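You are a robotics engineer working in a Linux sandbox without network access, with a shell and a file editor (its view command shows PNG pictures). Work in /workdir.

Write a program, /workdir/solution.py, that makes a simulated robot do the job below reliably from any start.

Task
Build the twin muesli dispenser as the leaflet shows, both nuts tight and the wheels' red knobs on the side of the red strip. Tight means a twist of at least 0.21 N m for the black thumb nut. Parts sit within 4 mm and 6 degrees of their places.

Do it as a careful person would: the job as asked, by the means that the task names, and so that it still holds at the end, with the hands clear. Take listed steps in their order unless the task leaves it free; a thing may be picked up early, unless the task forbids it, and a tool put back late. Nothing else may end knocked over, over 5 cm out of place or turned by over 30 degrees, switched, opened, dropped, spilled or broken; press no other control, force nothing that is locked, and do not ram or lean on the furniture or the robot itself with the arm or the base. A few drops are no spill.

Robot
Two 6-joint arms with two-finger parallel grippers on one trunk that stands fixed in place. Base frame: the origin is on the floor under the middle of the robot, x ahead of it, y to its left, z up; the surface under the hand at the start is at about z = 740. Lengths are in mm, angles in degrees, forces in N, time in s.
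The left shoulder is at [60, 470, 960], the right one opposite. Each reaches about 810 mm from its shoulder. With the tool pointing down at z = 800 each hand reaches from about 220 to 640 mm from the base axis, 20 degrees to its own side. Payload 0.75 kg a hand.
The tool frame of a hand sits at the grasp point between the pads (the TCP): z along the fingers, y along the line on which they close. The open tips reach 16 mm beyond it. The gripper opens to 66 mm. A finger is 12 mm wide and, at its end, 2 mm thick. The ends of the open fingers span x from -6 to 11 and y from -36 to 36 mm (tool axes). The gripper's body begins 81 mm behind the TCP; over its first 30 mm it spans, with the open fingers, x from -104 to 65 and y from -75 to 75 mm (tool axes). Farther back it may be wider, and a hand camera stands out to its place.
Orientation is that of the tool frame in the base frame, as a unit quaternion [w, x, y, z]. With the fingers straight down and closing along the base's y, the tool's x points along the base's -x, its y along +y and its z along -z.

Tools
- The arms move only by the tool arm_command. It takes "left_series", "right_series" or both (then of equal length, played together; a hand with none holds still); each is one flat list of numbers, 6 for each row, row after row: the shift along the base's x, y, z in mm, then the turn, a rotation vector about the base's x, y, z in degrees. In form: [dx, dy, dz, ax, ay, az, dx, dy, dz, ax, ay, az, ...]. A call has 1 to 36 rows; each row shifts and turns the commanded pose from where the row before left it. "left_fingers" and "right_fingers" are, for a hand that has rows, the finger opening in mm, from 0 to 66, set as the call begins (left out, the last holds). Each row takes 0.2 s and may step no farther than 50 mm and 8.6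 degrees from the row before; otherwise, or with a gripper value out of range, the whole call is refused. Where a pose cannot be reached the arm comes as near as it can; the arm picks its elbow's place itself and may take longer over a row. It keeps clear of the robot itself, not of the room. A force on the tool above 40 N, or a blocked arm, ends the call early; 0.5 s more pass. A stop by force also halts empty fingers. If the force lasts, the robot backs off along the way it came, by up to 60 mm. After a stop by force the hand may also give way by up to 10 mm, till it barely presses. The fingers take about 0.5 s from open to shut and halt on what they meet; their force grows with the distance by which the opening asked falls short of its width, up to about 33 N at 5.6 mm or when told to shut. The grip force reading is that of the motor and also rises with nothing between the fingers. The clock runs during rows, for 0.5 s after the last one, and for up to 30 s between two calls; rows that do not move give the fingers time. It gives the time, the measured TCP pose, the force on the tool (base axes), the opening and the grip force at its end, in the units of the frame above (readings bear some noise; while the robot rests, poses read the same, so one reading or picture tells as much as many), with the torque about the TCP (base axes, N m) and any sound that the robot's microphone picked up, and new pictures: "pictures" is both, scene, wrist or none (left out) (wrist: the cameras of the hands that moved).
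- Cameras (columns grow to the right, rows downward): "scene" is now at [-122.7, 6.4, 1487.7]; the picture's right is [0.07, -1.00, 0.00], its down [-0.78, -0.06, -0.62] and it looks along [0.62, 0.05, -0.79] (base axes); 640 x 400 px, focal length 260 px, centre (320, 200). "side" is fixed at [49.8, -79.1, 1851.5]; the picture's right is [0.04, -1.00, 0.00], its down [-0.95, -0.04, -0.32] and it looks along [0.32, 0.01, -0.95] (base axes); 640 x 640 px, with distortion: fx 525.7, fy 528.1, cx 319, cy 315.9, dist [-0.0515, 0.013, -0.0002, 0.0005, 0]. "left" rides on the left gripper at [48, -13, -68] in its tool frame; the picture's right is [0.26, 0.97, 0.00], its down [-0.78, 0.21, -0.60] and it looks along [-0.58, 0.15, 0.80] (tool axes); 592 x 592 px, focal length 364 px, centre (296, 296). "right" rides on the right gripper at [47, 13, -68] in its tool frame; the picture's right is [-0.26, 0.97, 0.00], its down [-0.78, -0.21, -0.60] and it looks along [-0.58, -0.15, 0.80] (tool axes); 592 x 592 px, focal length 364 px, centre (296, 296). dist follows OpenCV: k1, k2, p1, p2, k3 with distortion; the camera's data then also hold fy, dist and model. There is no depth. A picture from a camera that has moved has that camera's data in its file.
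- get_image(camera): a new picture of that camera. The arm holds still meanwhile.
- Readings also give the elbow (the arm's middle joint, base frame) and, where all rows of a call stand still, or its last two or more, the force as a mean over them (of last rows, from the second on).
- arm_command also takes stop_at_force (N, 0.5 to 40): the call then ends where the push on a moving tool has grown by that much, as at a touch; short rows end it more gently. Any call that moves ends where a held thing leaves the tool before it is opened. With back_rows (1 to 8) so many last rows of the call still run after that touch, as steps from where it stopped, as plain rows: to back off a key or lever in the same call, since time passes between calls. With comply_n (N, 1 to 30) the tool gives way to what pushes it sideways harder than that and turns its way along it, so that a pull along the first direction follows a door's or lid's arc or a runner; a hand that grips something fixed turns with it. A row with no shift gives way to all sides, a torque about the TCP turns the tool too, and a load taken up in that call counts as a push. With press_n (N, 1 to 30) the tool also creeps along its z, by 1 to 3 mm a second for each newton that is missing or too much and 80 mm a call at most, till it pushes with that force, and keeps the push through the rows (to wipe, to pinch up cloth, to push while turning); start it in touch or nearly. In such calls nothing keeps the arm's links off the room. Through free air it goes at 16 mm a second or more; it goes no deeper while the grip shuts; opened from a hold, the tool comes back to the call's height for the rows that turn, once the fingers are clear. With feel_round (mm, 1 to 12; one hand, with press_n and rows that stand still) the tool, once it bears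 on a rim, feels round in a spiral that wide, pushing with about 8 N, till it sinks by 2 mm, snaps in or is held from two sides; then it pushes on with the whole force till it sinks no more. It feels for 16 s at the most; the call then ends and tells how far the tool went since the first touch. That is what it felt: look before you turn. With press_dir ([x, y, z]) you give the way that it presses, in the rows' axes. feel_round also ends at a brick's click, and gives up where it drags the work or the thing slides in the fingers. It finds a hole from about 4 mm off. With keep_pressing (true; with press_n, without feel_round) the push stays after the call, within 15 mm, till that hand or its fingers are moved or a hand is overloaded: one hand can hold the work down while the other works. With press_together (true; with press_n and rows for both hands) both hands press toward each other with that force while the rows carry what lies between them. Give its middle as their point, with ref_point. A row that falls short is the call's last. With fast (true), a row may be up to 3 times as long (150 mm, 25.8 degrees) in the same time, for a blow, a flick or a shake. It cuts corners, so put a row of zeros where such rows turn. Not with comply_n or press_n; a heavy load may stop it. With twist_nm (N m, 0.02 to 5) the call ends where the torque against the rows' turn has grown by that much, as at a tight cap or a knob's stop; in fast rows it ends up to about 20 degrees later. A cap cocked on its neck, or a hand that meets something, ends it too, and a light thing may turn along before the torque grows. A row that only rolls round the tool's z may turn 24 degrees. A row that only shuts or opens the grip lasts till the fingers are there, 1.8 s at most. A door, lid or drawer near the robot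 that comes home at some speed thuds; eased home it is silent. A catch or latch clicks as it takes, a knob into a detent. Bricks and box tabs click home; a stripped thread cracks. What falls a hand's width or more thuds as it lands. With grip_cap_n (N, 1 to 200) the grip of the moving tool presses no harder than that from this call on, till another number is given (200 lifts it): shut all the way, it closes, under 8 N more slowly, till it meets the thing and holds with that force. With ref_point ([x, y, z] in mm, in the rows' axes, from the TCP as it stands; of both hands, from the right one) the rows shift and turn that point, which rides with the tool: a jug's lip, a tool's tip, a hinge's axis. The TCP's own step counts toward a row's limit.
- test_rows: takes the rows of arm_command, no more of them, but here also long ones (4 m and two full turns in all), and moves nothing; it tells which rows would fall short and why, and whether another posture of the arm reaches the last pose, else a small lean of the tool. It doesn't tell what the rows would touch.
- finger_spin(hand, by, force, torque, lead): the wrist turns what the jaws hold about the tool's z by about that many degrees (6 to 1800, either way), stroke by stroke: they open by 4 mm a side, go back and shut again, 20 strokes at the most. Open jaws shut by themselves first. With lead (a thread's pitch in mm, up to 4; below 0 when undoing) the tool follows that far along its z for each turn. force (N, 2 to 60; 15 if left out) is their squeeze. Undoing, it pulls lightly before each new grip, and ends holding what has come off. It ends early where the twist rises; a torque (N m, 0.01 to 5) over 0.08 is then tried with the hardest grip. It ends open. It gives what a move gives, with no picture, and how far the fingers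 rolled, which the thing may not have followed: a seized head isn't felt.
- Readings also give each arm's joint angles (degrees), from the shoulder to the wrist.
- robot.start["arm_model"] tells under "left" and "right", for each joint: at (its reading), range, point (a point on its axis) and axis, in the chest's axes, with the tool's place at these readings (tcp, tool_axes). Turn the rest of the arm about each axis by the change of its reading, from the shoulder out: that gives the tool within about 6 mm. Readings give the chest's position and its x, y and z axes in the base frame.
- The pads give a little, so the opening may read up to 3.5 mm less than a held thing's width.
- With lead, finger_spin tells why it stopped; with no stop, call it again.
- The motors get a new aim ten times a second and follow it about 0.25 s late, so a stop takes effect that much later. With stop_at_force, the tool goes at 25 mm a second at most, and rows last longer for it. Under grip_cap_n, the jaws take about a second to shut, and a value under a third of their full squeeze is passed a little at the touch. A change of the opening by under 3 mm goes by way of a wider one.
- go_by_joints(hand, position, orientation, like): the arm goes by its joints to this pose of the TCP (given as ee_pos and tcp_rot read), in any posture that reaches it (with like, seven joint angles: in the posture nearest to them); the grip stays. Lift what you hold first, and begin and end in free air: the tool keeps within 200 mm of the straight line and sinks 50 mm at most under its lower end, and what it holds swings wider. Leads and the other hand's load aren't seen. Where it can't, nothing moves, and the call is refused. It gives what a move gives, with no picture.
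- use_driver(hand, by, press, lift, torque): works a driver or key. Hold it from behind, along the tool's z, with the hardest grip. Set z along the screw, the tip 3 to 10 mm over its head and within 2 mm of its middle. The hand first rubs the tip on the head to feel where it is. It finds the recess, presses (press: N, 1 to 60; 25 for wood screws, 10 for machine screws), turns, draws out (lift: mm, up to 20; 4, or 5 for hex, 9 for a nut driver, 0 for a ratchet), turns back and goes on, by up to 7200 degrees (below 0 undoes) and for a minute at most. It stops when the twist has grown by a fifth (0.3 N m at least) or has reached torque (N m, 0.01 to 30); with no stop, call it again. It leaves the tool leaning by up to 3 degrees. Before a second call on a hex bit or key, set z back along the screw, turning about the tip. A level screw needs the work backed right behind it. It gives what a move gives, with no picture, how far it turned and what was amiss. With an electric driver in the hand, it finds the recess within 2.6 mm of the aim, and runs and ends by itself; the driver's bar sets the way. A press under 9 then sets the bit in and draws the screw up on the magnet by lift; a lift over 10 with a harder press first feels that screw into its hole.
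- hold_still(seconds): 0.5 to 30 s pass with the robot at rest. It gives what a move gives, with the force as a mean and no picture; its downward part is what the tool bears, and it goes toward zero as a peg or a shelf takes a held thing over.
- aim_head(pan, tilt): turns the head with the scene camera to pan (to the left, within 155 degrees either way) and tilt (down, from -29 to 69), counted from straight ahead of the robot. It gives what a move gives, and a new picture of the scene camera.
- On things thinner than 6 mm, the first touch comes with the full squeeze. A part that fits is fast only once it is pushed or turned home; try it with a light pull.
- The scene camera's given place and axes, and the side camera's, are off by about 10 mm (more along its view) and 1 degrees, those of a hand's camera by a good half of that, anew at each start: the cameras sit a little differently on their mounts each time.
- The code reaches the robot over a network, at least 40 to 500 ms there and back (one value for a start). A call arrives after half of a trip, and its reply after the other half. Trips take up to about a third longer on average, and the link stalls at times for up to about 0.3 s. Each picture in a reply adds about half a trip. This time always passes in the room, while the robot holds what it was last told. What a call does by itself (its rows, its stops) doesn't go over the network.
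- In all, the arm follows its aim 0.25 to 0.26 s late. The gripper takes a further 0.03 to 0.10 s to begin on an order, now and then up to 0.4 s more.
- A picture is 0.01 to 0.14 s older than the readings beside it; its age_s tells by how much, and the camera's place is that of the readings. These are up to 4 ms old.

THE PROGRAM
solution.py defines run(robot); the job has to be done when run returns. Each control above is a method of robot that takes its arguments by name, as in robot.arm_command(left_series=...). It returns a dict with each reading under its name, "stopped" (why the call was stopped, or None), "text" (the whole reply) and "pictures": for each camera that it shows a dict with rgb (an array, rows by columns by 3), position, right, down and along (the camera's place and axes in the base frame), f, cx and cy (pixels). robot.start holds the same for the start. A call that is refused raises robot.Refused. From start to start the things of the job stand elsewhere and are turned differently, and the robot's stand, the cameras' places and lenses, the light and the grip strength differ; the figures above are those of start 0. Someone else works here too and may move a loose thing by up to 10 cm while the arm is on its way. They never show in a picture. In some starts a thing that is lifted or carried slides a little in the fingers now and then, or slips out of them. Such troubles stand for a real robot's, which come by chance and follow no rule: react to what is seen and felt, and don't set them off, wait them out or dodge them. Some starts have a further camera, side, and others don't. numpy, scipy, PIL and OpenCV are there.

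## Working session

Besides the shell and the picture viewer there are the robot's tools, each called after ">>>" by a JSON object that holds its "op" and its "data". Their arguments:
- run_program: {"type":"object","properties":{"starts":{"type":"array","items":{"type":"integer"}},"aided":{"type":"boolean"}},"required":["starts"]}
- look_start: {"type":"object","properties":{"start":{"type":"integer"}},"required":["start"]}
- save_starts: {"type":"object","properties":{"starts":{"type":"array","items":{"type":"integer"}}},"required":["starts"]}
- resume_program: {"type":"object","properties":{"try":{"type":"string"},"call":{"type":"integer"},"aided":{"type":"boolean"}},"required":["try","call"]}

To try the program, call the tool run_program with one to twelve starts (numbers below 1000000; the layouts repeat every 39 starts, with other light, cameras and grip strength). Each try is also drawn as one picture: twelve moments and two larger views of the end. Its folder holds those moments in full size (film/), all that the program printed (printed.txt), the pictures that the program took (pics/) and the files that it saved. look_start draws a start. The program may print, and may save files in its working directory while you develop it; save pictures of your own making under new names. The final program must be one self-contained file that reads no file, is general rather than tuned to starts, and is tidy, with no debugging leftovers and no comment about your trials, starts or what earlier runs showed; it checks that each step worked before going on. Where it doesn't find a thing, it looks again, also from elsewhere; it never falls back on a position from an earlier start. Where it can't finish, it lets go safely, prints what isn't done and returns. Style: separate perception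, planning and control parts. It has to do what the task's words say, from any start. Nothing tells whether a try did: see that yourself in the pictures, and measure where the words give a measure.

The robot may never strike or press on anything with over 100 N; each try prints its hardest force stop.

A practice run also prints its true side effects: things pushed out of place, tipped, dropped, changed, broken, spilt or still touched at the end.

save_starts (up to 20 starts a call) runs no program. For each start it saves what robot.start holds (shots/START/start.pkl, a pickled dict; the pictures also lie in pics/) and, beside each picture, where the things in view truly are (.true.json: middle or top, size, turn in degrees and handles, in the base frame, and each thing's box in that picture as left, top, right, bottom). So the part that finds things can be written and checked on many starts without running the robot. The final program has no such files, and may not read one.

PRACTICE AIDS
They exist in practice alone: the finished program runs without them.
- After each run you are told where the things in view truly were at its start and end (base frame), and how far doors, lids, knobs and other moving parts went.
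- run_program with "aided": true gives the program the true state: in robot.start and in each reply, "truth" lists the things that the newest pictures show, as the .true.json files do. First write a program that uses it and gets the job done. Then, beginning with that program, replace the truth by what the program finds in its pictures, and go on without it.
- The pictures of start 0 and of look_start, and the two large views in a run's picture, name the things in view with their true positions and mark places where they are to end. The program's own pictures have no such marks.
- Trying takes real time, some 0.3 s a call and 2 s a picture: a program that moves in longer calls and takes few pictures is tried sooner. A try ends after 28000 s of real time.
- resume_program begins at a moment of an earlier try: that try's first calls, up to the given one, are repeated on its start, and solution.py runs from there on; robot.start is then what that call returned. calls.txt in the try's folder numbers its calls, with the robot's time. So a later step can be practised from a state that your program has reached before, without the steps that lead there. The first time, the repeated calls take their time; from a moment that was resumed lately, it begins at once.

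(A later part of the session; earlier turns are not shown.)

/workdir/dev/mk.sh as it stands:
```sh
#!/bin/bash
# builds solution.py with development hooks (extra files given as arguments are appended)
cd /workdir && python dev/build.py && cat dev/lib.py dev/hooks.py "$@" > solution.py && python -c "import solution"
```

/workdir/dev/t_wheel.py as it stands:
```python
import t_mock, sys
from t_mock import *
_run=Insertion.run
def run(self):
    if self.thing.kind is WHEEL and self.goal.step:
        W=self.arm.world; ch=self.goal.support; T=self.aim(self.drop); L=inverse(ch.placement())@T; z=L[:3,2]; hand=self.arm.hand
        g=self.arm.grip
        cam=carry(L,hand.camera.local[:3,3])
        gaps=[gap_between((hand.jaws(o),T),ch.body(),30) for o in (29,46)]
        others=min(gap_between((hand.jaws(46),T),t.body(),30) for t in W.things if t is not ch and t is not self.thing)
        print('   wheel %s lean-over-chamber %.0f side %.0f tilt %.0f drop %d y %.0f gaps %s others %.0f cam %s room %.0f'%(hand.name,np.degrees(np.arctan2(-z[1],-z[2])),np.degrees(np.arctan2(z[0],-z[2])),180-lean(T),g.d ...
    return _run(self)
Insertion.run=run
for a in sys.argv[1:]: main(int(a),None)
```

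>>> {"op": "resume_program", "data": {"try": "022_start32", "call": 384, "aided": true}}

```text
start 32: the program ran to its end; ended at 1828 s after 115 calls; force stops 0; side effects: none; picture: runs/024_start32/film.png
truly, at the start (base frame, mm): dispenser base middle [429.0, -42.0, 801.0], turned 85.0 degrees; wooden yoke middle [293.0, -3.0, 745.0], turned -85.0 degrees; portion cup middle [472.0, 197.0, 761.0], turned -14.0 degrees; black pillar middle [563.0, -148.0, 780.0], turned 75.0 degrees; wheel chamber middle [597.0, 92.0, 777.0], turned -2.0 degrees; paddle wheel middle [598.0, 199.0, 758.0], turned 78.0 degrees; clear hopper middle [434.0, 405.0, 794.0], turned 58.0 degrees; hopper lid middle [293.0, 289.0, 756.0], turned 133.0 degrees; portion cup middle [283.0, -237.0, 761.0], turned -105.0 degrees; black pillar middle [463.0, -371.0, 780.0], turned -178.0 degrees; wheel chamber middle [372.0, -271.0, 777.0], turned -116.0 degrees; paddle wheel middle [412.0, -461.0, 758.0], turned -44.0 degrees; clear hopper middle [561.0, -497.0, 794.0], turned -153.0 degrees; hopper lid middle [275.0, -382.0, 756.0], turned -8.0 degrees; black thumb nut middle [662.0, 296.0, 748.0], turned -98.0 degrees; black thumb nut middle [450.0, -318.0, 748.0], turned -26.0 degrees
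truly, at the end (base frame, mm): dispenser base middle [428.0, -42.0, 801.0], turned 85.0 degrees; wooden yoke middle [427.0, -42.0, 839.0], turned -95.0 degrees; portion cup middle [433.0, 9.0, 775.0], turned -40.0 degrees; black pillar middle [440.0, 93.0, 794.0], turned 126.0 degrees; wheel chamber middle [432.0, 8.0, 869.0], turned 85.0 degrees; paddle wheel middle [441.0, 7.0, 872.0], turned 84.0 degrees; clear hopper middle [432.0, 8.0, 952.0], turned 85.0 degrees; hopper lid middle [432.0, 8.0, 1014.0], turned -142.0 degrees; portion cup middle [423.0, -91.0, 775.0], turned -60.0 degrees; black pillar middle [415.0, -176.0, 794.0], turned -154.0 degrees; wheel chamber middle [423.0, -93.0, 869.0], turned -95.0 degrees; paddle wheel middle [432.0, -94.0, 872.0], turned 85.0 degrees; clear hopper middle [422.0, -93.0, 952.0], turned -95.0 degrees; hopper lid middle [422.0, -94.0, 1014.0], turned 137.0 degrees; black thumb nut middle [440.0, 93.0, 852.0], turned -120.0 degrees; black thumb nut middle [415.0, -176.0, 852.0], turned 37.0 degrees
[394] Setback: the chamber does not sit right.
[499] The dispenser is built.
calls 499 sim 1828 real 623 cpu 48
```

```bash
cd /workdir; grep -E "PICK|PRESS|PLACED|PRINT|PREPARE|EXC" runs/024_start32/log.txt | cut -c1-160; grep -E "^\[39[2-5] " runs/024_start32/log.txt | cut -c1-220; dev/mk.sh; rm -rf src_025; cp -r src src_025; cd dev; export OMP_NUM_THREADS=1; (PYTHONPATH=.:$PYTHONPATH nohup python t_wheel.py 0 1 2 4 5 6 7 8 9 12 15 17 19 20 21 22 23 25 26 27 28 29 30 31 33 34 35 36 37 38 > ../tmp/w1.txt 2>&1 &)
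```

```text
[394 1423s] PLACED chamber  [ 1.8 11.   9.5 18.9 -1.3 -0.3]
[394 1423s] PRINT Setback: the chamber does not sit right.
[398 1442s] PREPARE ('chamber', array([430.1,   2.5, 876.7]), array([300.,   0., 740.])) 1s
[399 1448s] PICK chamber right [432.4   3.5 876.6] lean 19 tilt 19 drop 0.0 q [46.1 36.7 56.1 12.8 71.3 47.5]
[406 1472s]   PRESS chamber to -1.5  -> h 0.3 
[408 1477s] PLACED chamber table [ 1.3  2.2  0.3 -0.  -0.1  0.2]
[413 1506s] PREPARE None 0s
[415 1516s] PICK chamber left [301.7   2.3 777. ] lean 0 tilt 20 drop 0.0 q [-57.6  27.8  92.3 -13.6  45.7  41.8]
[422 1541s]   PRESS chamber to 5.3  -> h 4.6 [4.6 4.6]
[423 1544s]   PRESS chamber to -2.5  -> h 0.0 [-0.1  0.1]
[425 1550s] PLACED chamber  [ 0.8 -0.7  0.1  0.1 -0.6  0.1]
[426 1556s] PICK wheel left [406.4 268.5 758.7] lean 0 tilt 5 drop 0 q [-31.5  25.1 103.1  -2.2  49.1  31.6]
[433 1580s]   PRESS wheel to 48.2  -> h 44.8 [44.7 44.9]
[434 1584s]   PRESS wheel to -2.5  -> h 0.5 [0.7 0.3]
[436 1590s] PLACED wheel  [ -1.6   0.1   0.4 -29.8   2.6  -0.5]
[438 1599s] PICK hopper right [ 557.2 -502.   794. ] lean 0 tilt 10 drop 0.0 q [ 1.3 24.4 86.1  0.2 58.2  2.4]
[447 1629s]   PRESS hopper to 1.1  -> h 7.7 [7.2 8.2]
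[451 1644s]   PRESS hopper to 1.1 circles -> h 6.9 [5.8 8.1]
[456 1663s]   PRESS hopper to 1.1 circles -> h 8.0 [8.1 7.9]
[458 1673s]   PRESS hopper to 1.1 circles -> h 1.3 [1.5 1.2]
[460 1679s] PLACED hopper  [-0.7 -0.7  0.2  0.   0.   0.2]
[462 1688s] PICK hopper left [439.6 401.6 794.1] lean 0 tilt 20 drop 0.0 q [  4.    7.5 115.6 -20.3  47.9  65.2]
[470 1715s]   PRESS hopper to 1.1  -> h 1.6 [1.5 1.8]
[472 1721s] PLACED hopper  [ 0.3  0.8  0.6 -0.1 -0.1  0.2]
[474 1734s] PICK lid right [ 272.4 -383.8  755.9] lean 0 tilt 10 drop 0.0 q [ 30.1   1.6 140.1 -10.2  44.2 135.8]
[482 1761s]   PRESS lid to 1.1  -> h 0.4 [0.4]
[484 1767s] PLACED lid  [ 0.1 -0.7  1.2  0.1  0.2  0. ]
[486 1778s] PICK lid left [298.  287.  756.1] lean 0 tilt 30 drop 0.0 q [-16.8  20.  119.7 -27.5  62.4 141.6]
[493 1803s]   PRESS lid to 1.1  -> h 0.4 [0.4]
[495 1809s] PLACED lid  [-0.5 -0.2  0.7  0.   0.4  0.1]
[499 1828s] PRINT The dispenser is built.
[393 1416s]  look l bas 0.83/28/8 hop 0.78/470/5 lid 0.91/122/1 whe 0.84/164/0  F[-0. -1.  0.] op 66.0  3.1s
[394 1423s]  look l bas 0.73/249/3 yok 0.77/168/8 WIDE(0.28) cha 0.91/312/14 hop 0.95/234/4  F[ 4. -5.  3.] op 66.0  0.4s
[394 1423s] PLACED chamber  [ 1.8 11.   9.5 18.9 -1.3 -0.3]
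[394 1423s] PRINT Setback: the chamber does not sit right.
[394 1423s] STATE clear_hands
```

>>> {"op": "run_program", "data": {"starts": [71,110,149,88,127,166,362,92,131,102,141,120], "aided": true}}

```text
start 71: the program ran to its end; ended at 1151 s after 383 calls; force stops 0; side effects: none; picture: runs/025_start71/film.png
truly, at the start (base frame, mm): dispenser base middle [429.0, -41.0, 801.0], turned 85.0 degrees; wooden yoke middle [293.0, -3.0, 745.0], turned -85.0 degrees; portion cup middle [472.0, 197.0, 761.0], turned -14.0 degrees; black pillar middle [563.0, -148.0, 780.0], turned 75.0 degrees; wheel chamber middle [597.0, 92.0, 777.0], turned -2.0 degrees; paddle wheel middle [598.0, 199.0, 758.0], turned 78.0 degrees; clear hopper middle [434.0, 406.0, 794.0], turned 58.0 degrees; hopper lid middle [292.0, 289.0, 756.0], turned 133.0 degrees; portion cup middle [283.0, -236.0, 761.0], turned -105.0 degrees; black pillar middle [463.0, -371.0, 780.0], turned -178.0 degrees; wheel chamber middle [372.0, -271.0, 777.0], turned -116.0 degrees; paddle wheel middle [412.0, -461.0, 758.0], turned -44.0 degrees; clear hopper middle [561.0, -497.0, 794.0], turned -153.0 degrees; hopper lid middle [275.0, -382.0, 756.0], turned -8.0 degrees; black thumb nut middle [662.0, 296.0, 748.0], turned -98.0 degrees; black thumb nut middle [450.0, -317.0, 748.0], turned -26.0 degrees
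truly, at the end (base frame, mm): dispenser base middle [427.0, -41.0, 801.0], turned 85.0 degrees; wooden yoke middle [427.0, -41.0, 839.0], turned -95.0 degrees; portion cup middle [431.0, 8.0, 775.0], turned -39.0 degrees; black pillar middle [437.0, 93.0, 794.0], turned 123.0 degrees; wheel chamber middle [432.0, 10.0, 869.0], turned -94.0 degrees; paddle wheel middle [441.0, 8.0, 872.0], turned 86.0 degrees; clear hopper middle [432.0, 10.0, 952.0], turned 86.0 degrees; hopper lid middle [432.0, 9.0, 1014.0], turned -141.0 degrees; portion cup middle [421.0, -91.0, 775.0], turned -64.0 degrees; black pillar middle [415.0, -176.0, 794.0], turned -154.0 degrees; wheel chamber middle [423.0, -91.0, 869.0], turned -95.0 degrees; paddle wheel middle [434.0, -91.0, 872.0], turned 85.0 degrees; clear hopper middle [423.0, -90.0, 952.0], turned -95.0 degrees; hopper lid middle [424.0, -90.0, 1014.0], turned 137.0 degrees; black thumb nut middle [437.0, 94.0, 852.0], turned -121.0 degrees; black thumb nut middle [416.0, -176.0, 852.0], turned 40.0 degrees
[162] twists 0.25 0.32 0.33 0.39
[266] twists 0.29 0.31 0.36 0.37
[383] The dispenser is built.
calls 383 sim 1151 real 1796 cpu 117

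start 110: the program ran to its end; ended at 1293 s after 398 calls; force stops 0; side effects: none; picture: runs/025_start110/film.png
truly, at the start (base frame, mm): dispenser base middle [429.0, -42.0, 801.0], turned 85.0 degrees; wooden yoke middle [293.0, -3.0, 745.0], turned -85.0 degrees; portion cup middle [472.0, 197.0, 761.0], turned -14.0 degrees; black pillar middle [563.0, -148.0, 780.0], turned 75.0 degrees; wheel chamber middle [597.0, 92.0, 777.0], turned -2.0 degrees; paddle wheel middle [598.0, 199.0, 758.0], turned 78.0 degrees; clear hopper middle [434.0, 405.0, 794.0], turned 58.0 degrees; hopper lid middle [293.0, 289.0, 756.0], turned 133.0 degrees; portion cup middle [283.0, -237.0, 761.0], turned -105.0 degrees; black pillar middle [463.0, -371.0, 780.0], turned -178.0 degrees; wheel chamber middle [372.0, -271.0, 777.0], turned -116.0 degrees; paddle wheel middle [412.0, -461.0, 758.0], turned -44.0 degrees; clear hopper middle [561.0, -497.0, 794.0], turned -153.0 degrees; hopper lid middle [275.0, -382.0, 756.0], turned -8.0 degrees; black thumb nut middle [662.0, 296.0, 748.0], turned -98.0 degrees; black thumb nut middle [450.0, -318.0, 748.0], turned -26.0 degrees
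truly, at the end (base frame, mm): dispenser base middle [427.0, -41.0, 801.0], turned 85.0 degrees; wooden yoke middle [426.0, -40.0, 839.0], turned -95.0 degrees; portion cup middle [430.0, 8.0, 775.0], turned -40.0 degrees; black pillar middle [437.0, 93.0, 794.0], turned 127.0 degrees; wheel chamber middle [431.0, 10.0, 869.0], turned -95.0 degrees; paddle wheel middle [443.0, 9.0, 872.0], turned 85.0 degrees; clear hopper middle [431.0, 10.0, 952.0], turned 85.0 degrees; hopper lid middle [432.0, 10.0, 1014.0], turned -142.0 degrees; portion cup middle [421.0, -91.0, 775.0], turned -65.0 degrees; black pillar middle [416.0, -176.0, 794.0], turned -166.0 degrees; wheel chamber middle [422.0, -90.0, 869.0], turned -95.0 degrees; paddle wheel middle [431.0, -91.0, 872.0], turned 85.0 degrees; clear hopper middle [421.0, -90.0, 952.0], turned -95.0 degrees; hopper lid middle [421.0, -91.0, 1014.0], turned 137.0 degrees; black thumb nut middle [437.0, 94.0, 852.0], turned -178.0 degrees; black thumb nut middle [415.0, -176.0, 852.0], turned 3.0 degrees
[180] twists 0.28 0.34 0.31 0.38
[276] twists 0.29 0.32 0.33 0.39
[398] The dispenser is built.
calls 398 sim 1293 real 1944 cpu 131

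start 149: the program ran to its end; ended at 1183 s after 376 calls; force stops 0; side effects: none; picture: runs/025_start149/film.png
truly, at the start (base frame, mm): dispenser base middle [429.0, -42.0, 801.0], turned 85.0 degrees; wooden yoke middle [293.0, -3.0, 745.0], turned -85.0 degrees; portion cup middle [472.0, 197.0, 761.0], turned -14.0 degrees; black pillar middle [563.0, -148.0, 780.0], turned 75.0 degrees; wheel chamber middle [597.0, 92.0, 777.0], turned -2.0 degrees; paddle wheel middle [598.0, 199.0, 758.0], turned 78.0 degrees; clear hopper middle [434.0, 405.0, 794.0], turned 58.0 degrees; hopper lid middle [293.0, 289.0, 756.0], turned 133.0 degrees; portion cup middle [283.0, -237.0, 761.0], turned -105.0 degrees; black pillar middle [463.0, -371.0, 780.0], turned -178.0 degrees; wheel chamber middle [372.0, -271.0, 777.0], turned -116.0 degrees; paddle wheel middle [412.0, -461.0, 758.0], turned -44.0 degrees; clear hopper middle [561.0, -497.0, 794.0], turned -153.0 degrees; hopper lid middle [275.0, -382.0, 756.0], turned -8.0 degrees; black thumb nut middle [662.0, 296.0, 748.0], turned -98.0 degrees; black thumb nut middle [450.0, -318.0, 748.0], turned -26.0 degrees
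truly, at the end (base frame, mm): dispenser base middle [428.0, -41.0, 801.0], turned 85.0 degrees; wooden yoke middle [428.0, -41.0, 839.0], turned -95.0 degrees; portion cup middle [432.0, 8.0, 775.0], turned -39.0 degrees; black pillar middle [439.0, 93.0, 794.0], turned 129.0 degrees; wheel chamber middle [432.0, 9.0, 869.0], turned -95.0 degrees; paddle wheel middle [443.0, 8.0, 872.0], turned 85.0 degrees; clear hopper middle [432.0, 9.0, 952.0], turned 85.0 degrees; hopper lid middle [432.0, 9.0, 1014.0], turned -142.0 degrees; portion cup middle [423.0, -91.0, 775.0], turned -60.0 degrees; black pillar middle [415.0, -176.0, 794.0], turned -154.0 degrees; wheel chamber middle [424.0, -90.0, 869.0], turned -95.0 degrees; paddle wheel middle [435.0, -91.0, 872.0], turned 85.0 degrees; clear hopper middle [424.0, -90.0, 952.0], turned -95.0 degrees; hopper lid middle [425.0, -90.0, 1014.0], turned 137.0 degrees; black thumb nut middle [439.0, 93.0, 852.0], turned -149.0 degrees; black thumb nut middle [415.0, -176.0, 852.0], turned -18.0 degrees
[13] Setback: there is no way to take the wheel to its place.
[166] twists 0.25 0.31 0.37 0.39
[264] twists 0.28 0.34 0.34 0.34
[376] The dispenser is built.
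calls 376 sim 1182 real 1836 cpu 115

start 88: the program ran to its end; ended at 1581 s after 482 calls; force stops 0; side effects: none; picture: runs/025_start88/film.png
truly, at the start (base frame, mm): dispenser base middle [519.0, -77.0, 801.0], turned 120.0 degrees; wooden yoke middle [348.0, -70.0, 745.0], turned -90.0 degrees; portion cup middle [499.0, 146.0, 761.0], turned -144.0 degrees; black pillar middle [285.0, 70.0, 780.0], turned 85.0 degrees; wheel chamber middle [592.0, 150.0, 777.0], turned -2.0 degrees; paddle wheel middle [396.0, 161.0, 758.0], turned 55.0 degrees; clear hopper middle [650.0, 371.0, 794.0], turned 169.0 degrees; hopper lid middle [440.0, 332.0, 756.0], turned -88.0 degrees; portion cup middle [433.0, -300.0, 761.0], turned -81.0 degrees; black pillar middle [516.0, -277.0, 780.0], turned -92.0 degrees; wheel chamber middle [527.0, -361.0, 777.0], turned 46.0 degrees; paddle wheel middle [572.0, -493.0, 758.0], turned -123.0 degrees; clear hopper middle [703.0, -369.0, 794.0], turned -139.0 degrees; hopper lid middle [323.0, -466.0, 756.0], turned -77.0 degrees; black thumb nut middle [301.0, 209.0, 748.0], turned 133.0 degrees; black thumb nut middle [327.0, -337.0, 748.0], turned -149.0 degrees
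truly, at the end (base frame, mm): dispenser base middle [518.0, -76.0, 801.0], turned 120.0 degrees; wooden yoke middle [518.0, -77.0, 839.0], turned -60.0 degrees; portion cup middle [494.0, -33.0, 775.0], turned 166.0 degrees; black pillar middle [450.0, 41.0, 794.0], turned 100.0 degrees; wheel chamber middle [493.0, -33.0, 869.0], turned -60.0 degrees; paddle wheel middle [500.0, -30.0, 872.0], turned 120.0 degrees; clear hopper middle [493.0, -33.0, 952.0], turned 120.0 degrees; hopper lid middle [492.0, -33.0, 1014.0], turned 132.0 degrees; portion cup middle [544.0, -119.0, 775.0], turned -110.0 degrees; black pillar middle [585.0, -193.0, 794.0], turned -62.0 degrees; wheel chamber middle [543.0, -121.0, 869.0], turned 120.0 degrees; paddle wheel middle [550.0, -117.0, 872.0], turned 120.0 degrees; clear hopper middle [542.0, -121.0, 952.0], turned -150.0 degrees; hopper lid middle [542.0, -121.0, 1014.0], turned -137.0 degrees; black thumb nut middle [450.0, 41.0, 852.0], turned 42.0 degrees; black thumb nut middle [585.0, -193.0, 852.0], turned -10.0 degrees
[88] Setback: the left arm was stopped (stopped in row 8 (left hand): the held thing left the tool; the commanded p
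[228] twists 0.28 0.28 0.35 0.45
[348] twists 0.30 0.29 0.34 0.38
[394] Setback: the wheel is not where it was.
[482] The dispenser is built.
calls 482 sim 1581 real 2363 cpu 173

start 127: the program ran to its end; ended at 1394 s after 477 calls; force stops 0; side effects: none; picture: runs/025_start127/film.png
truly, at the start (base frame, mm): dispenser base middle [519.0, -77.0, 801.0], turned 120.0 degrees; wooden yoke middle [348.0, -70.0, 745.0], turned -90.0 degrees; portion cup middle [499.0, 146.0, 761.0], turned -144.0 degrees; black pillar middle [285.0, 70.0, 780.0], turned 85.0 degrees; wheel chamber middle [592.0, 150.0, 777.0], turned -2.0 degrees; paddle wheel middle [396.0, 161.0, 758.0], turned 55.0 degrees; clear hopper middle [650.0, 371.0, 794.0], turned 169.0 degrees; hopper lid middle [440.0, 332.0, 756.0], turned -88.0 degrees; portion cup middle [433.0, -300.0, 761.0], turned -81.0 degrees; black pillar middle [516.0, -277.0, 780.0], turned -92.0 degrees; wheel chamber middle [527.0, -361.0, 777.0], turned 46.0 degrees; paddle wheel middle [572.0, -493.0, 758.0], turned -123.0 degrees; clear hopper middle [703.0, -369.0, 794.0], turned -139.0 degrees; hopper lid middle [323.0, -466.0, 756.0], turned -77.0 degrees; black thumb nut middle [301.0, 209.0, 748.0], turned 133.0 degrees; black thumb nut middle [327.0, -337.0, 748.0], turned -149.0 degrees
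truly, at the end (base frame, mm): dispenser base middle [517.0, -76.0, 801.0], turned 120.0 degrees; wooden yoke middle [517.0, -77.0, 839.0], turned -59.0 degrees; portion cup middle [493.0, -33.0, 775.0], turned 165.0 degrees; black pillar middle [448.0, 41.0, 794.0], turned 96.0 degrees; wheel chamber middle [492.0, -34.0, 869.0], turned -59.0 degrees; paddle wheel middle [501.0, -30.0, 872.0], turned 121.0 degrees; clear hopper middle [492.0, -34.0, 952.0], turned 121.0 degrees; hopper lid middle [492.0, -34.0, 1014.0], turned 142.0 degrees; portion cup middle [543.0, -119.0, 775.0], turned -110.0 degrees; black pillar middle [585.0, -192.0, 794.0], turned -61.0 degrees; wheel chamber middle [542.0, -119.0, 869.0], turned 121.0 degrees; paddle wheel middle [550.0, -114.0, 872.0], turned 121.0 degrees; clear hopper middle [542.0, -118.0, 952.0], turned -149.0 degrees; hopper lid middle [542.0, -119.0, 1014.0], turned -135.0 degrees; black thumb nut middle [448.0, 41.0, 852.0], turned 44.0 degrees; black thumb nut middle [585.0, -192.0, 852.0], turned 90.0 degrees
[221] twists 0.14 0.31 0.31 0.40
[315] twists 0.24 0.34 0.32 0.36
[363] Setback: the wheel does not sit right.
[368] Setback: there is no way to take the wheel to its place.
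[477] The dispenser is built.
calls 477 sim 1394 real 2112 cpu 154

start 166: the program ran to its end; ended at 1312 s after 412 calls; force stops 0; side effects: none; picture: runs/025_start166/film.png
truly, at the start (base frame, mm): dispenser base middle [519.0, -77.0, 801.0], turned 120.0 degrees; wooden yoke middle [348.0, -70.0, 745.0], turned -90.0 degrees; portion cup middle [499.0, 146.0, 761.0], turned -144.0 degrees; black pillar middle [285.0, 70.0, 780.0], turned 85.0 degrees; wheel chamber middle [592.0, 150.0, 777.0], turned -2.0 degrees; paddle wheel middle [396.0, 161.0, 758.0], turned 55.0 degrees; clear hopper middle [650.0, 371.0, 794.0], turned 169.0 degrees; hopper lid middle [440.0, 332.0, 756.0], turned -88.0 degrees; portion cup middle [433.0, -300.0, 761.0], turned -81.0 degrees; black pillar middle [516.0, -277.0, 780.0], turned -92.0 degrees; wheel chamber middle [527.0, -361.0, 777.0], turned 46.0 degrees; paddle wheel middle [572.0, -493.0, 758.0], turned -123.0 degrees; clear hopper middle [703.0, -369.0, 794.0], turned -139.0 degrees; hopper lid middle [323.0, -466.0, 756.0], turned -77.0 degrees; black thumb nut middle [301.0, 209.0, 748.0], turned 133.0 degrees; black thumb nut middle [327.0, -337.0, 748.0], turned -149.0 degrees
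truly, at the end (base frame, mm): dispenser base middle [518.0, -77.0, 801.0], turned 120.0 degrees; wooden yoke middle [517.0, -78.0, 839.0], turned -60.0 degrees; portion cup middle [493.0, -35.0, 776.0], turned 165.0 degrees; black pillar middle [450.0, 40.0, 794.0], turned 100.0 degrees; wheel chamber middle [493.0, -35.0, 869.0], turned -60.0 degrees; paddle wheel middle [503.0, -30.0, 872.0], turned 120.0 degrees; clear hopper middle [494.0, -36.0, 952.0], turned 120.0 degrees; hopper lid middle [494.0, -36.0, 1014.0], turned 132.0 degrees; portion cup middle [544.0, -120.0, 775.0], turned -111.0 degrees; black pillar middle [585.0, -195.0, 794.0], turned -62.0 degrees; wheel chamber middle [542.0, -122.0, 869.0], turned 120.0 degrees; paddle wheel middle [551.0, -117.0, 872.0], turned 120.0 degrees; clear hopper middle [542.0, -123.0, 952.0], turned -150.0 degrees; hopper lid middle [542.0, -124.0, 1014.0], turned -137.0 degrees; black thumb nut middle [450.0, 40.0, 852.0], turned -60.0 degrees; black thumb nut middle [585.0, -194.0, 852.0], turned 88.0 degrees
[214] twists 0.30 0.32 0.37 0.39
[296] twists 0.29 0.33 0.34 0.44
[412] The dispenser is built.
calls 412 sim 1312 real 2004 cpu 137

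start 362: the program ran to its end; ended at 1580 s after 454 calls; force stops 0; side effects: none; picture: runs/025_start362/film.png
truly, at the start (base frame, mm): dispenser base middle [563.0, 50.0, 801.0], turned 92.0 degrees; wooden yoke middle [326.0, 39.0, 745.0], turned -87.0 degrees; portion cup middle [585.0, 256.0, 761.0], turned 93.0 degrees; black pillar middle [462.0, 179.0, 780.0], turned -22.0 degrees; wheel chamber middle [445.0, 443.0, 777.0], turned 101.0 degrees; paddle wheel middle [389.0, 324.0, 758.0], turned 70.0 degrees; clear hopper middle [541.0, 510.0, 794.0], turned -6.0 degrees; hopper lid middle [320.0, 504.0, 756.0], turned 99.0 degrees; portion cup middle [540.0, -167.0, 761.0], turned -87.0 degrees; black pillar middle [344.0, -266.0, 780.0], turned -110.0 degrees; wheel chamber middle [441.0, -229.0, 777.0], turned 98.0 degrees; paddle wheel middle [344.0, -196.0, 758.0], turned 98.0 degrees; clear hopper middle [656.0, -324.0, 794.0], turned -157.0 degrees; hopper lid middle [708.0, -158.0, 756.0], turned -114.0 degrees; black thumb nut middle [474.0, 271.0, 748.0], turned -31.0 degrees; black thumb nut middle [529.0, -277.0, 748.0], turned -155.0 degrees
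truly, at the end (base frame, mm): dispenser base middle [530.0, 42.0, 801.0], turned 81.0 degrees; wooden yoke middle [529.0, 42.0, 839.0], turned -99.0 degrees; portion cup middle [538.0, 90.0, 775.0], turned 117.0 degrees; black pillar middle [550.0, 175.0, 794.0], turned -7.0 degrees; wheel chamber middle [537.0, 91.0, 869.0], turned -99.0 degrees; paddle wheel middle [547.0, 90.0, 872.0], turned 81.0 degrees; clear hopper middle [537.0, 91.0, 952.0], turned -8.0 degrees; hopper lid middle [537.0, 91.0, 1014.0], turned 150.0 degrees; portion cup middle [522.0, -6.0, 775.0], turned -115.0 degrees; black pillar middle [509.0, -91.0, 794.0], turned -71.0 degrees; wheel chamber middle [522.0, -7.0, 869.0], turned -99.0 degrees; paddle wheel middle [533.0, -8.0, 872.0], turned -98.0 degrees; clear hopper middle [523.0, -7.0, 952.0], turned -98.0 degrees; hopper lid middle [523.0, -6.0, 1014.0], turned -102.0 degrees; black thumb nut middle [549.0, 175.0, 852.0], turned -25.0 degrees; black thumb nut middle [509.0, -92.0, 852.0], turned -93.0 degrees
[202] twists -0.23 0.54 0.30 0.33
[296] twists 0.28 0.28 0.36 0.37
[347] Setback: the right arm was stopped (stopped in row 9 (right hand): the held thing left the tool; the commanded
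[454] The dispenser is built.
calls 454 sim 1580 real 2230 cpu 146

start 92: the program ran to its end; ended at 1385 s after 405 calls; force stops 0; side effects: none; picture: runs/025_start92/film.png
truly, at the start (base frame, mm): dispenser base middle [523.0, -14.0, 801.0], turned 88.0 degrees; wooden yoke middle [389.0, -115.0, 745.0], turned -96.0 degrees; portion cup middle [406.0, 170.0, 761.0], turned -153.0 degrees; black pillar middle [336.0, 270.0, 780.0], turned 106.0 degrees; wheel chamber middle [528.0, 268.0, 777.0], turned -150.0 degrees; paddle wheel middle [639.0, 182.0, 758.0], turned -10.0 degrees; clear hopper middle [694.0, 468.0, 794.0], turned -174.0 degrees; hopper lid middle [570.0, 370.0, 756.0], turned -97.0 degrees; portion cup middle [389.0, -456.0, 761.0], turned 18.0 degrees; black pillar middle [542.0, -509.0, 780.0], turned 19.0 degrees; wheel chamber middle [640.0, -190.0, 777.0], turned -160.0 degrees; paddle wheel middle [356.0, -345.0, 758.0], turned -4.0 degrees; clear hopper middle [596.0, -393.0, 794.0], turned 151.0 degrees; hopper lid middle [467.0, -356.0, 756.0], turned 101.0 degrees; black thumb nut middle [404.0, 244.0, 748.0], turned 18.0 degrees; black thumb nut middle [637.0, -73.0, 748.0], turned 92.0 degrees
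truly, at the end (base frame, mm): dispenser base middle [521.0, -14.0, 801.0], turned 88.0 degrees; wooden yoke middle [520.0, -15.0, 839.0], turned -92.0 degrees; portion cup middle [523.0, 35.0, 775.0], turned 144.0 degrees; black pillar middle [525.0, 121.0, 794.0], turned 82.0 degrees; wheel chamber middle [522.0, 35.0, 869.0], turned -93.0 degrees; paddle wheel middle [533.0, 34.0, 872.0], turned -94.0 degrees; clear hopper middle [523.0, 35.0, 952.0], turned 177.0 degrees; hopper lid middle [523.0, 35.0, 1014.0], turned 170.0 degrees; portion cup middle [519.0, -64.0, 775.0], turned 145.0 degrees; black pillar middle [515.0, -149.0, 794.0], turned 58.0 degrees; wheel chamber middle [518.0, -64.0, 869.0], turned -93.0 degrees; paddle wheel middle [528.0, -64.0, 872.0], turned 87.0 degrees; clear hopper middle [518.0, -65.0, 952.0], turned 177.0 degrees; hopper lid middle [518.0, -65.0, 1014.0], turned 17.0 degrees; black thumb nut middle [526.0, 121.0, 852.0], turned -59.0 degrees; black thumb nut middle [515.0, -149.0, 852.0], turned 177.0 degrees
[196] twists 0.32 0.31 0.33 0.42
[292] twists 0.34 0.32 0.34 0.40
[405] The dispenser is built.
calls 405 sim 1385 real 1998 cpu 132

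start 131: the program ran to its end; ended at 1292 s after 375 calls; force stops 0; side effects: none; picture: runs/025_start131/film.png
truly, at the start (base frame, mm): dispenser base middle [523.0, -14.0, 801.0], turned 88.0 degrees; wooden yoke middle [389.0, -115.0, 745.0], turned -96.0 degrees; portion cup middle [406.0, 170.0, 761.0], turned -153.0 degrees; black pillar middle [336.0, 270.0, 780.0], turned 106.0 degrees; wheel chamber middle [528.0, 268.0, 777.0], turned -150.0 degrees; paddle wheel middle [639.0, 182.0, 758.0], turned -10.0 degrees; clear hopper middle [694.0, 468.0, 794.0], turned -174.0 degrees; hopper lid middle [570.0, 370.0, 756.0], turned -97.0 degrees; portion cup middle [389.0, -456.0, 761.0], turned 18.0 degrees; black pillar middle [542.0, -509.0, 780.0], turned 19.0 degrees; wheel chamber middle [640.0, -190.0, 777.0], turned -160.0 degrees; paddle wheel middle [356.0, -345.0, 758.0], turned -4.0 degrees; clear hopper middle [596.0, -393.0, 794.0], turned 151.0 degrees; hopper lid middle [467.0, -356.0, 756.0], turned 101.0 degrees; black thumb nut middle [404.0, 244.0, 748.0], turned 18.0 degrees; black thumb nut middle [637.0, -73.0, 748.0], turned 92.0 degrees
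truly, at the end (base frame, mm): dispenser base middle [521.0, -14.0, 801.0], turned 88.0 degrees; wooden yoke middle [521.0, -13.0, 839.0], turned -92.0 degrees; portion cup middle [523.0, 35.0, 775.0], turned 145.0 degrees; black pillar middle [526.0, 121.0, 794.0], turned 71.0 degrees; wheel chamber middle [523.0, 37.0, 869.0], turned -92.0 degrees; paddle wheel middle [653.0, 56.0, 758.0], turned 10.0 degrees; clear hopper middle [694.0, 468.0, 794.0], turned -174.0 degrees; hopper lid middle [570.0, 370.0, 756.0], turned -97.0 degrees; portion cup middle [520.0, -63.0, 775.0], turned 146.0 degrees; black pillar middle [516.0, -148.0, 794.0], turned 58.0 degrees; wheel chamber middle [520.0, -63.0, 869.0], turned -92.0 degrees; paddle wheel middle [531.0, -63.0, 872.0], turned 87.0 degrees; clear hopper middle [596.0, -393.0, 794.0], turned 151.0 degrees; hopper lid middle [467.0, -356.0, 756.0], turned 101.0 degrees; black thumb nut middle [525.0, 121.0, 852.0], turned -49.0 degrees; black thumb nut middle [516.0, -149.0, 852.0], turned 136.0 degrees
[32] Setback: the left arm was stopped (stopped in row 10 (left hand): the held thing left the tool; the commanded 
[188] twists 0.31 0.32 0.35 0.36
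[294] twists 0.35 0.29 0.33 0.41
[339] Setback: there is no way to take the wheel to its place.
[375] Not done: the wheel at +50 mm along the base, the hopper at ...
calls 375 sim 1292 real 1883 cpu 124

start 102: the program ran to its end; ended at 1214 s after 382 calls; force stops 0; side effects: none; picture: runs/025_start102/film.png
truly, at the start (base frame, mm): dispenser base middle [469.0, 55.0, 801.0], turned 62.0 degrees; wooden yoke middle [270.0, 27.0, 745.0], turned -95.0 degrees; portion cup middle [444.0, 317.0, 761.0], turned 169.0 degrees; black pillar middle [635.0, 485.0, 780.0], turned 132.0 degrees; wheel chamber middle [289.0, 488.0, 777.0], turned 178.0 degrees; paddle wheel middle [412.0, 442.0, 758.0], turned 4.0 degrees; clear hopper middle [543.0, 397.0, 794.0], turned -106.0 degrees; hopper lid middle [274.0, 288.0, 756.0], turned -85.0 degrees; portion cup middle [597.0, -243.0, 761.0], turned 52.0 degrees; black pillar middle [283.0, -226.0, 780.0], turned 175.0 degrees; wheel chamber middle [460.0, -201.0, 777.0], turned -163.0 degrees; paddle wheel middle [360.0, -202.0, 758.0], turned -95.0 degrees; clear hopper middle [633.0, -372.0, 794.0], turned 101.0 degrees; hopper lid middle [336.0, -400.0, 756.0], turned 28.0 degrees; black thumb nut middle [406.0, 535.0, 748.0], turned -89.0 degrees; black thumb nut middle [344.0, -280.0, 748.0], turned -126.0 degrees
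truly, at the end (base frame, mm): dispenser base middle [466.0, 56.0, 801.0], turned 63.0 degrees; wooden yoke middle [466.0, 57.0, 839.0], turned -117.0 degrees; portion cup middle [490.0, 101.0, 775.0], turned 122.0 degrees; black pillar middle [528.0, 176.0, 794.0], turned 103.0 degrees; wheel chamber middle [489.0, 101.0, 869.0], turned -117.0 degrees; paddle wheel middle [498.0, 96.0, 872.0], turned 63.0 degrees; clear hopper middle [489.0, 101.0, 952.0], turned -117.0 degrees; hopper lid middle [490.0, 101.0, 1014.0], turned 19.0 degrees; portion cup middle [444.0, 12.0, 775.0], turned 75.0 degrees; black pillar middle [404.0, -64.0, 794.0], turned 178.0 degrees; wheel chamber middle [444.0, 12.0, 869.0], turned -117.0 degrees; paddle wheel middle [453.0, 8.0, 872.0], turned 63.0 degrees; clear hopper middle [444.0, 12.0, 952.0], turned 153.0 degrees; hopper lid middle [444.0, 12.0, 1014.0], turned 161.0 degrees; black thumb nut middle [528.0, 176.0, 852.0], turned -153.0 degrees; black thumb nut middle [404.0, -64.0, 852.0], turned -124.0 degrees
[71] Setback: the yoke is no longer where it was.
[166] twists 0.31 0.32 0.36 0.38
[265] twists 0.31 0.31 0.35 0.39
[382] The dispenser is built.
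calls 382 sim 1214 real 1787 cpu 101

start 141: the program ran to its end; ended at 1158 s after 385 calls; force stops 0; side effects: none; picture: runs/025_start141/film.png
truly, at the start (base frame, mm): dispenser base middle [469.0, 55.0, 801.0], turned 62.0 degrees; wooden yoke middle [270.0, 27.0, 745.0], turned -95.0 degrees; portion cup middle [444.0, 317.0, 761.0], turned 169.0 degrees; black pillar middle [635.0, 485.0, 780.0], turned 132.0 degrees; wheel chamber middle [289.0, 488.0, 777.0], turned 178.0 degrees; paddle wheel middle [412.0, 442.0, 758.0], turned 4.0 degrees; clear hopper middle [543.0, 397.0, 794.0], turned -106.0 degrees; hopper lid middle [274.0, 288.0, 756.0], turned -85.0 degrees; portion cup middle [597.0, -243.0, 761.0], turned 52.0 degrees; black pillar middle [283.0, -226.0, 780.0], turned 175.0 degrees; wheel chamber middle [460.0, -201.0, 777.0], turned -163.0 degrees; paddle wheel middle [360.0, -202.0, 758.0], turned -95.0 degrees; clear hopper middle [633.0, -372.0, 794.0], turned 101.0 degrees; hopper lid middle [336.0, -400.0, 756.0], turned 28.0 degrees; black thumb nut middle [406.0, 535.0, 748.0], turned -89.0 degrees; black thumb nut middle [344.0, -280.0, 748.0], turned -126.0 degrees
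truly, at the end (base frame, mm): dispenser base middle [468.0, 55.0, 801.0], turned 62.0 degrees; wooden yoke middle [467.0, 55.0, 839.0], turned -118.0 degrees; portion cup middle [493.0, 99.0, 775.0], turned 121.0 degrees; black pillar middle [532.0, 174.0, 794.0], turned 102.0 degrees; wheel chamber middle [491.0, 99.0, 869.0], turned -118.0 degrees; paddle wheel middle [501.0, 94.0, 872.0], turned 62.0 degrees; clear hopper middle [491.0, 98.0, 952.0], turned -118.0 degrees; hopper lid middle [491.0, 98.0, 1014.0], turned 17.0 degrees; portion cup middle [445.0, 12.0, 775.0], turned 74.0 degrees; black pillar middle [404.0, -64.0, 794.0], turned 176.0 degrees; wheel chamber middle [444.0, 12.0, 869.0], turned -118.0 degrees; paddle wheel middle [452.0, 8.0, 872.0], turned 62.0 degrees; clear hopper middle [444.0, 12.0, 952.0], turned 152.0 degrees; hopper lid middle [444.0, 13.0, 1014.0], turned 164.0 degrees; black thumb nut middle [532.0, 174.0, 852.0], turned -152.0 degrees; black thumb nut middle [404.0, -64.0, 852.0], turned -123.0 degrees
[168] twists 0.27 0.29 0.36 0.36
[264] twists 0.32 0.33 0.33 0.39
[385] The dispenser is built.
calls 385 sim 1158 real 1844 cpu 114

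start 120: the program ran to its end; ended at 1244 s after 393 calls; force stops 0; side effects: none; picture: runs/025_start120/film.png
truly, at the start (base frame, mm): dispenser base middle [464.0, -55.0, 801.0], turned -92.0 degrees; wooden yoke middle [336.0, -66.0, 745.0], turned -85.0 degrees; portion cup middle [592.0, -78.0, 761.0], turned 90.0 degrees; black pillar middle [463.0, 450.0, 780.0], turned -109.0 degrees; wheel chamber middle [585.0, 132.0, 777.0], turned -139.0 degrees; paddle wheel middle [325.0, 155.0, 758.0], turned 153.0 degrees; clear hopper middle [714.0, 269.0, 794.0], turned 74.0 degrees; hopper lid middle [377.0, 278.0, 756.0], turned -22.0 degrees; portion cup middle [409.0, -449.0, 761.0], turned 82.0 degrees; black pillar middle [487.0, -496.0, 780.0], turned 164.0 degrees; wheel chamber middle [450.0, -288.0, 777.0], turned 69.0 degrees; paddle wheel middle [592.0, -279.0, 758.0], turned 122.0 degrees; clear hopper middle [578.0, -446.0, 794.0], turned -13.0 degrees; hopper lid middle [539.0, -585.0, 756.0], turned 61.0 degrees; black thumb nut middle [472.0, 156.0, 748.0], turned -110.0 degrees; black thumb nut middle [394.0, -366.0, 748.0], turned 114.0 degrees
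truly, at the end (base frame, mm): dispenser base middle [460.0, -53.0, 801.0], turned -90.0 degrees; wooden yoke middle [461.0, -53.0, 839.0], turned -90.0 degrees; portion cup middle [461.0, -2.0, 775.0], turned 120.0 degrees; black pillar middle [460.0, 81.0, 794.0], turned -152.0 degrees; wheel chamber middle [461.0, -3.0, 869.0], turned -90.0 degrees; paddle wheel middle [451.0, -3.0, 872.0], turned -90.0 degrees; clear hopper middle [461.0, -3.0, 952.0], turned 0.0 degrees; hopper lid middle [462.0, -3.0, 1014.0], turned -153.0 degrees; portion cup middle [460.0, -103.0, 775.0], turned 122.0 degrees; black pillar middle [460.0, -188.0, 794.0], turned -159.0 degrees; wheel chamber middle [461.0, -102.0, 869.0], turned 90.0 degrees; paddle wheel middle [451.0, -103.0, 872.0], turned -90.0 degrees; clear hopper middle [462.0, -102.0, 952.0], turned 0.0 degrees; hopper lid middle [462.0, -102.0, 1014.0], turned 81.0 degrees; black thumb nut middle [461.0, 82.0, 852.0], turned -121.0 degrees; black thumb nut middle [460.0, -188.0, 852.0], turned 103.0 degrees
[182] twists 0.28 0.36 0.36 0.36
[279] twists 0.27 0.36 0.37 0.38
[393] The dispenser is built.
calls 393 sim 1244 real 1917 cpu 106
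```

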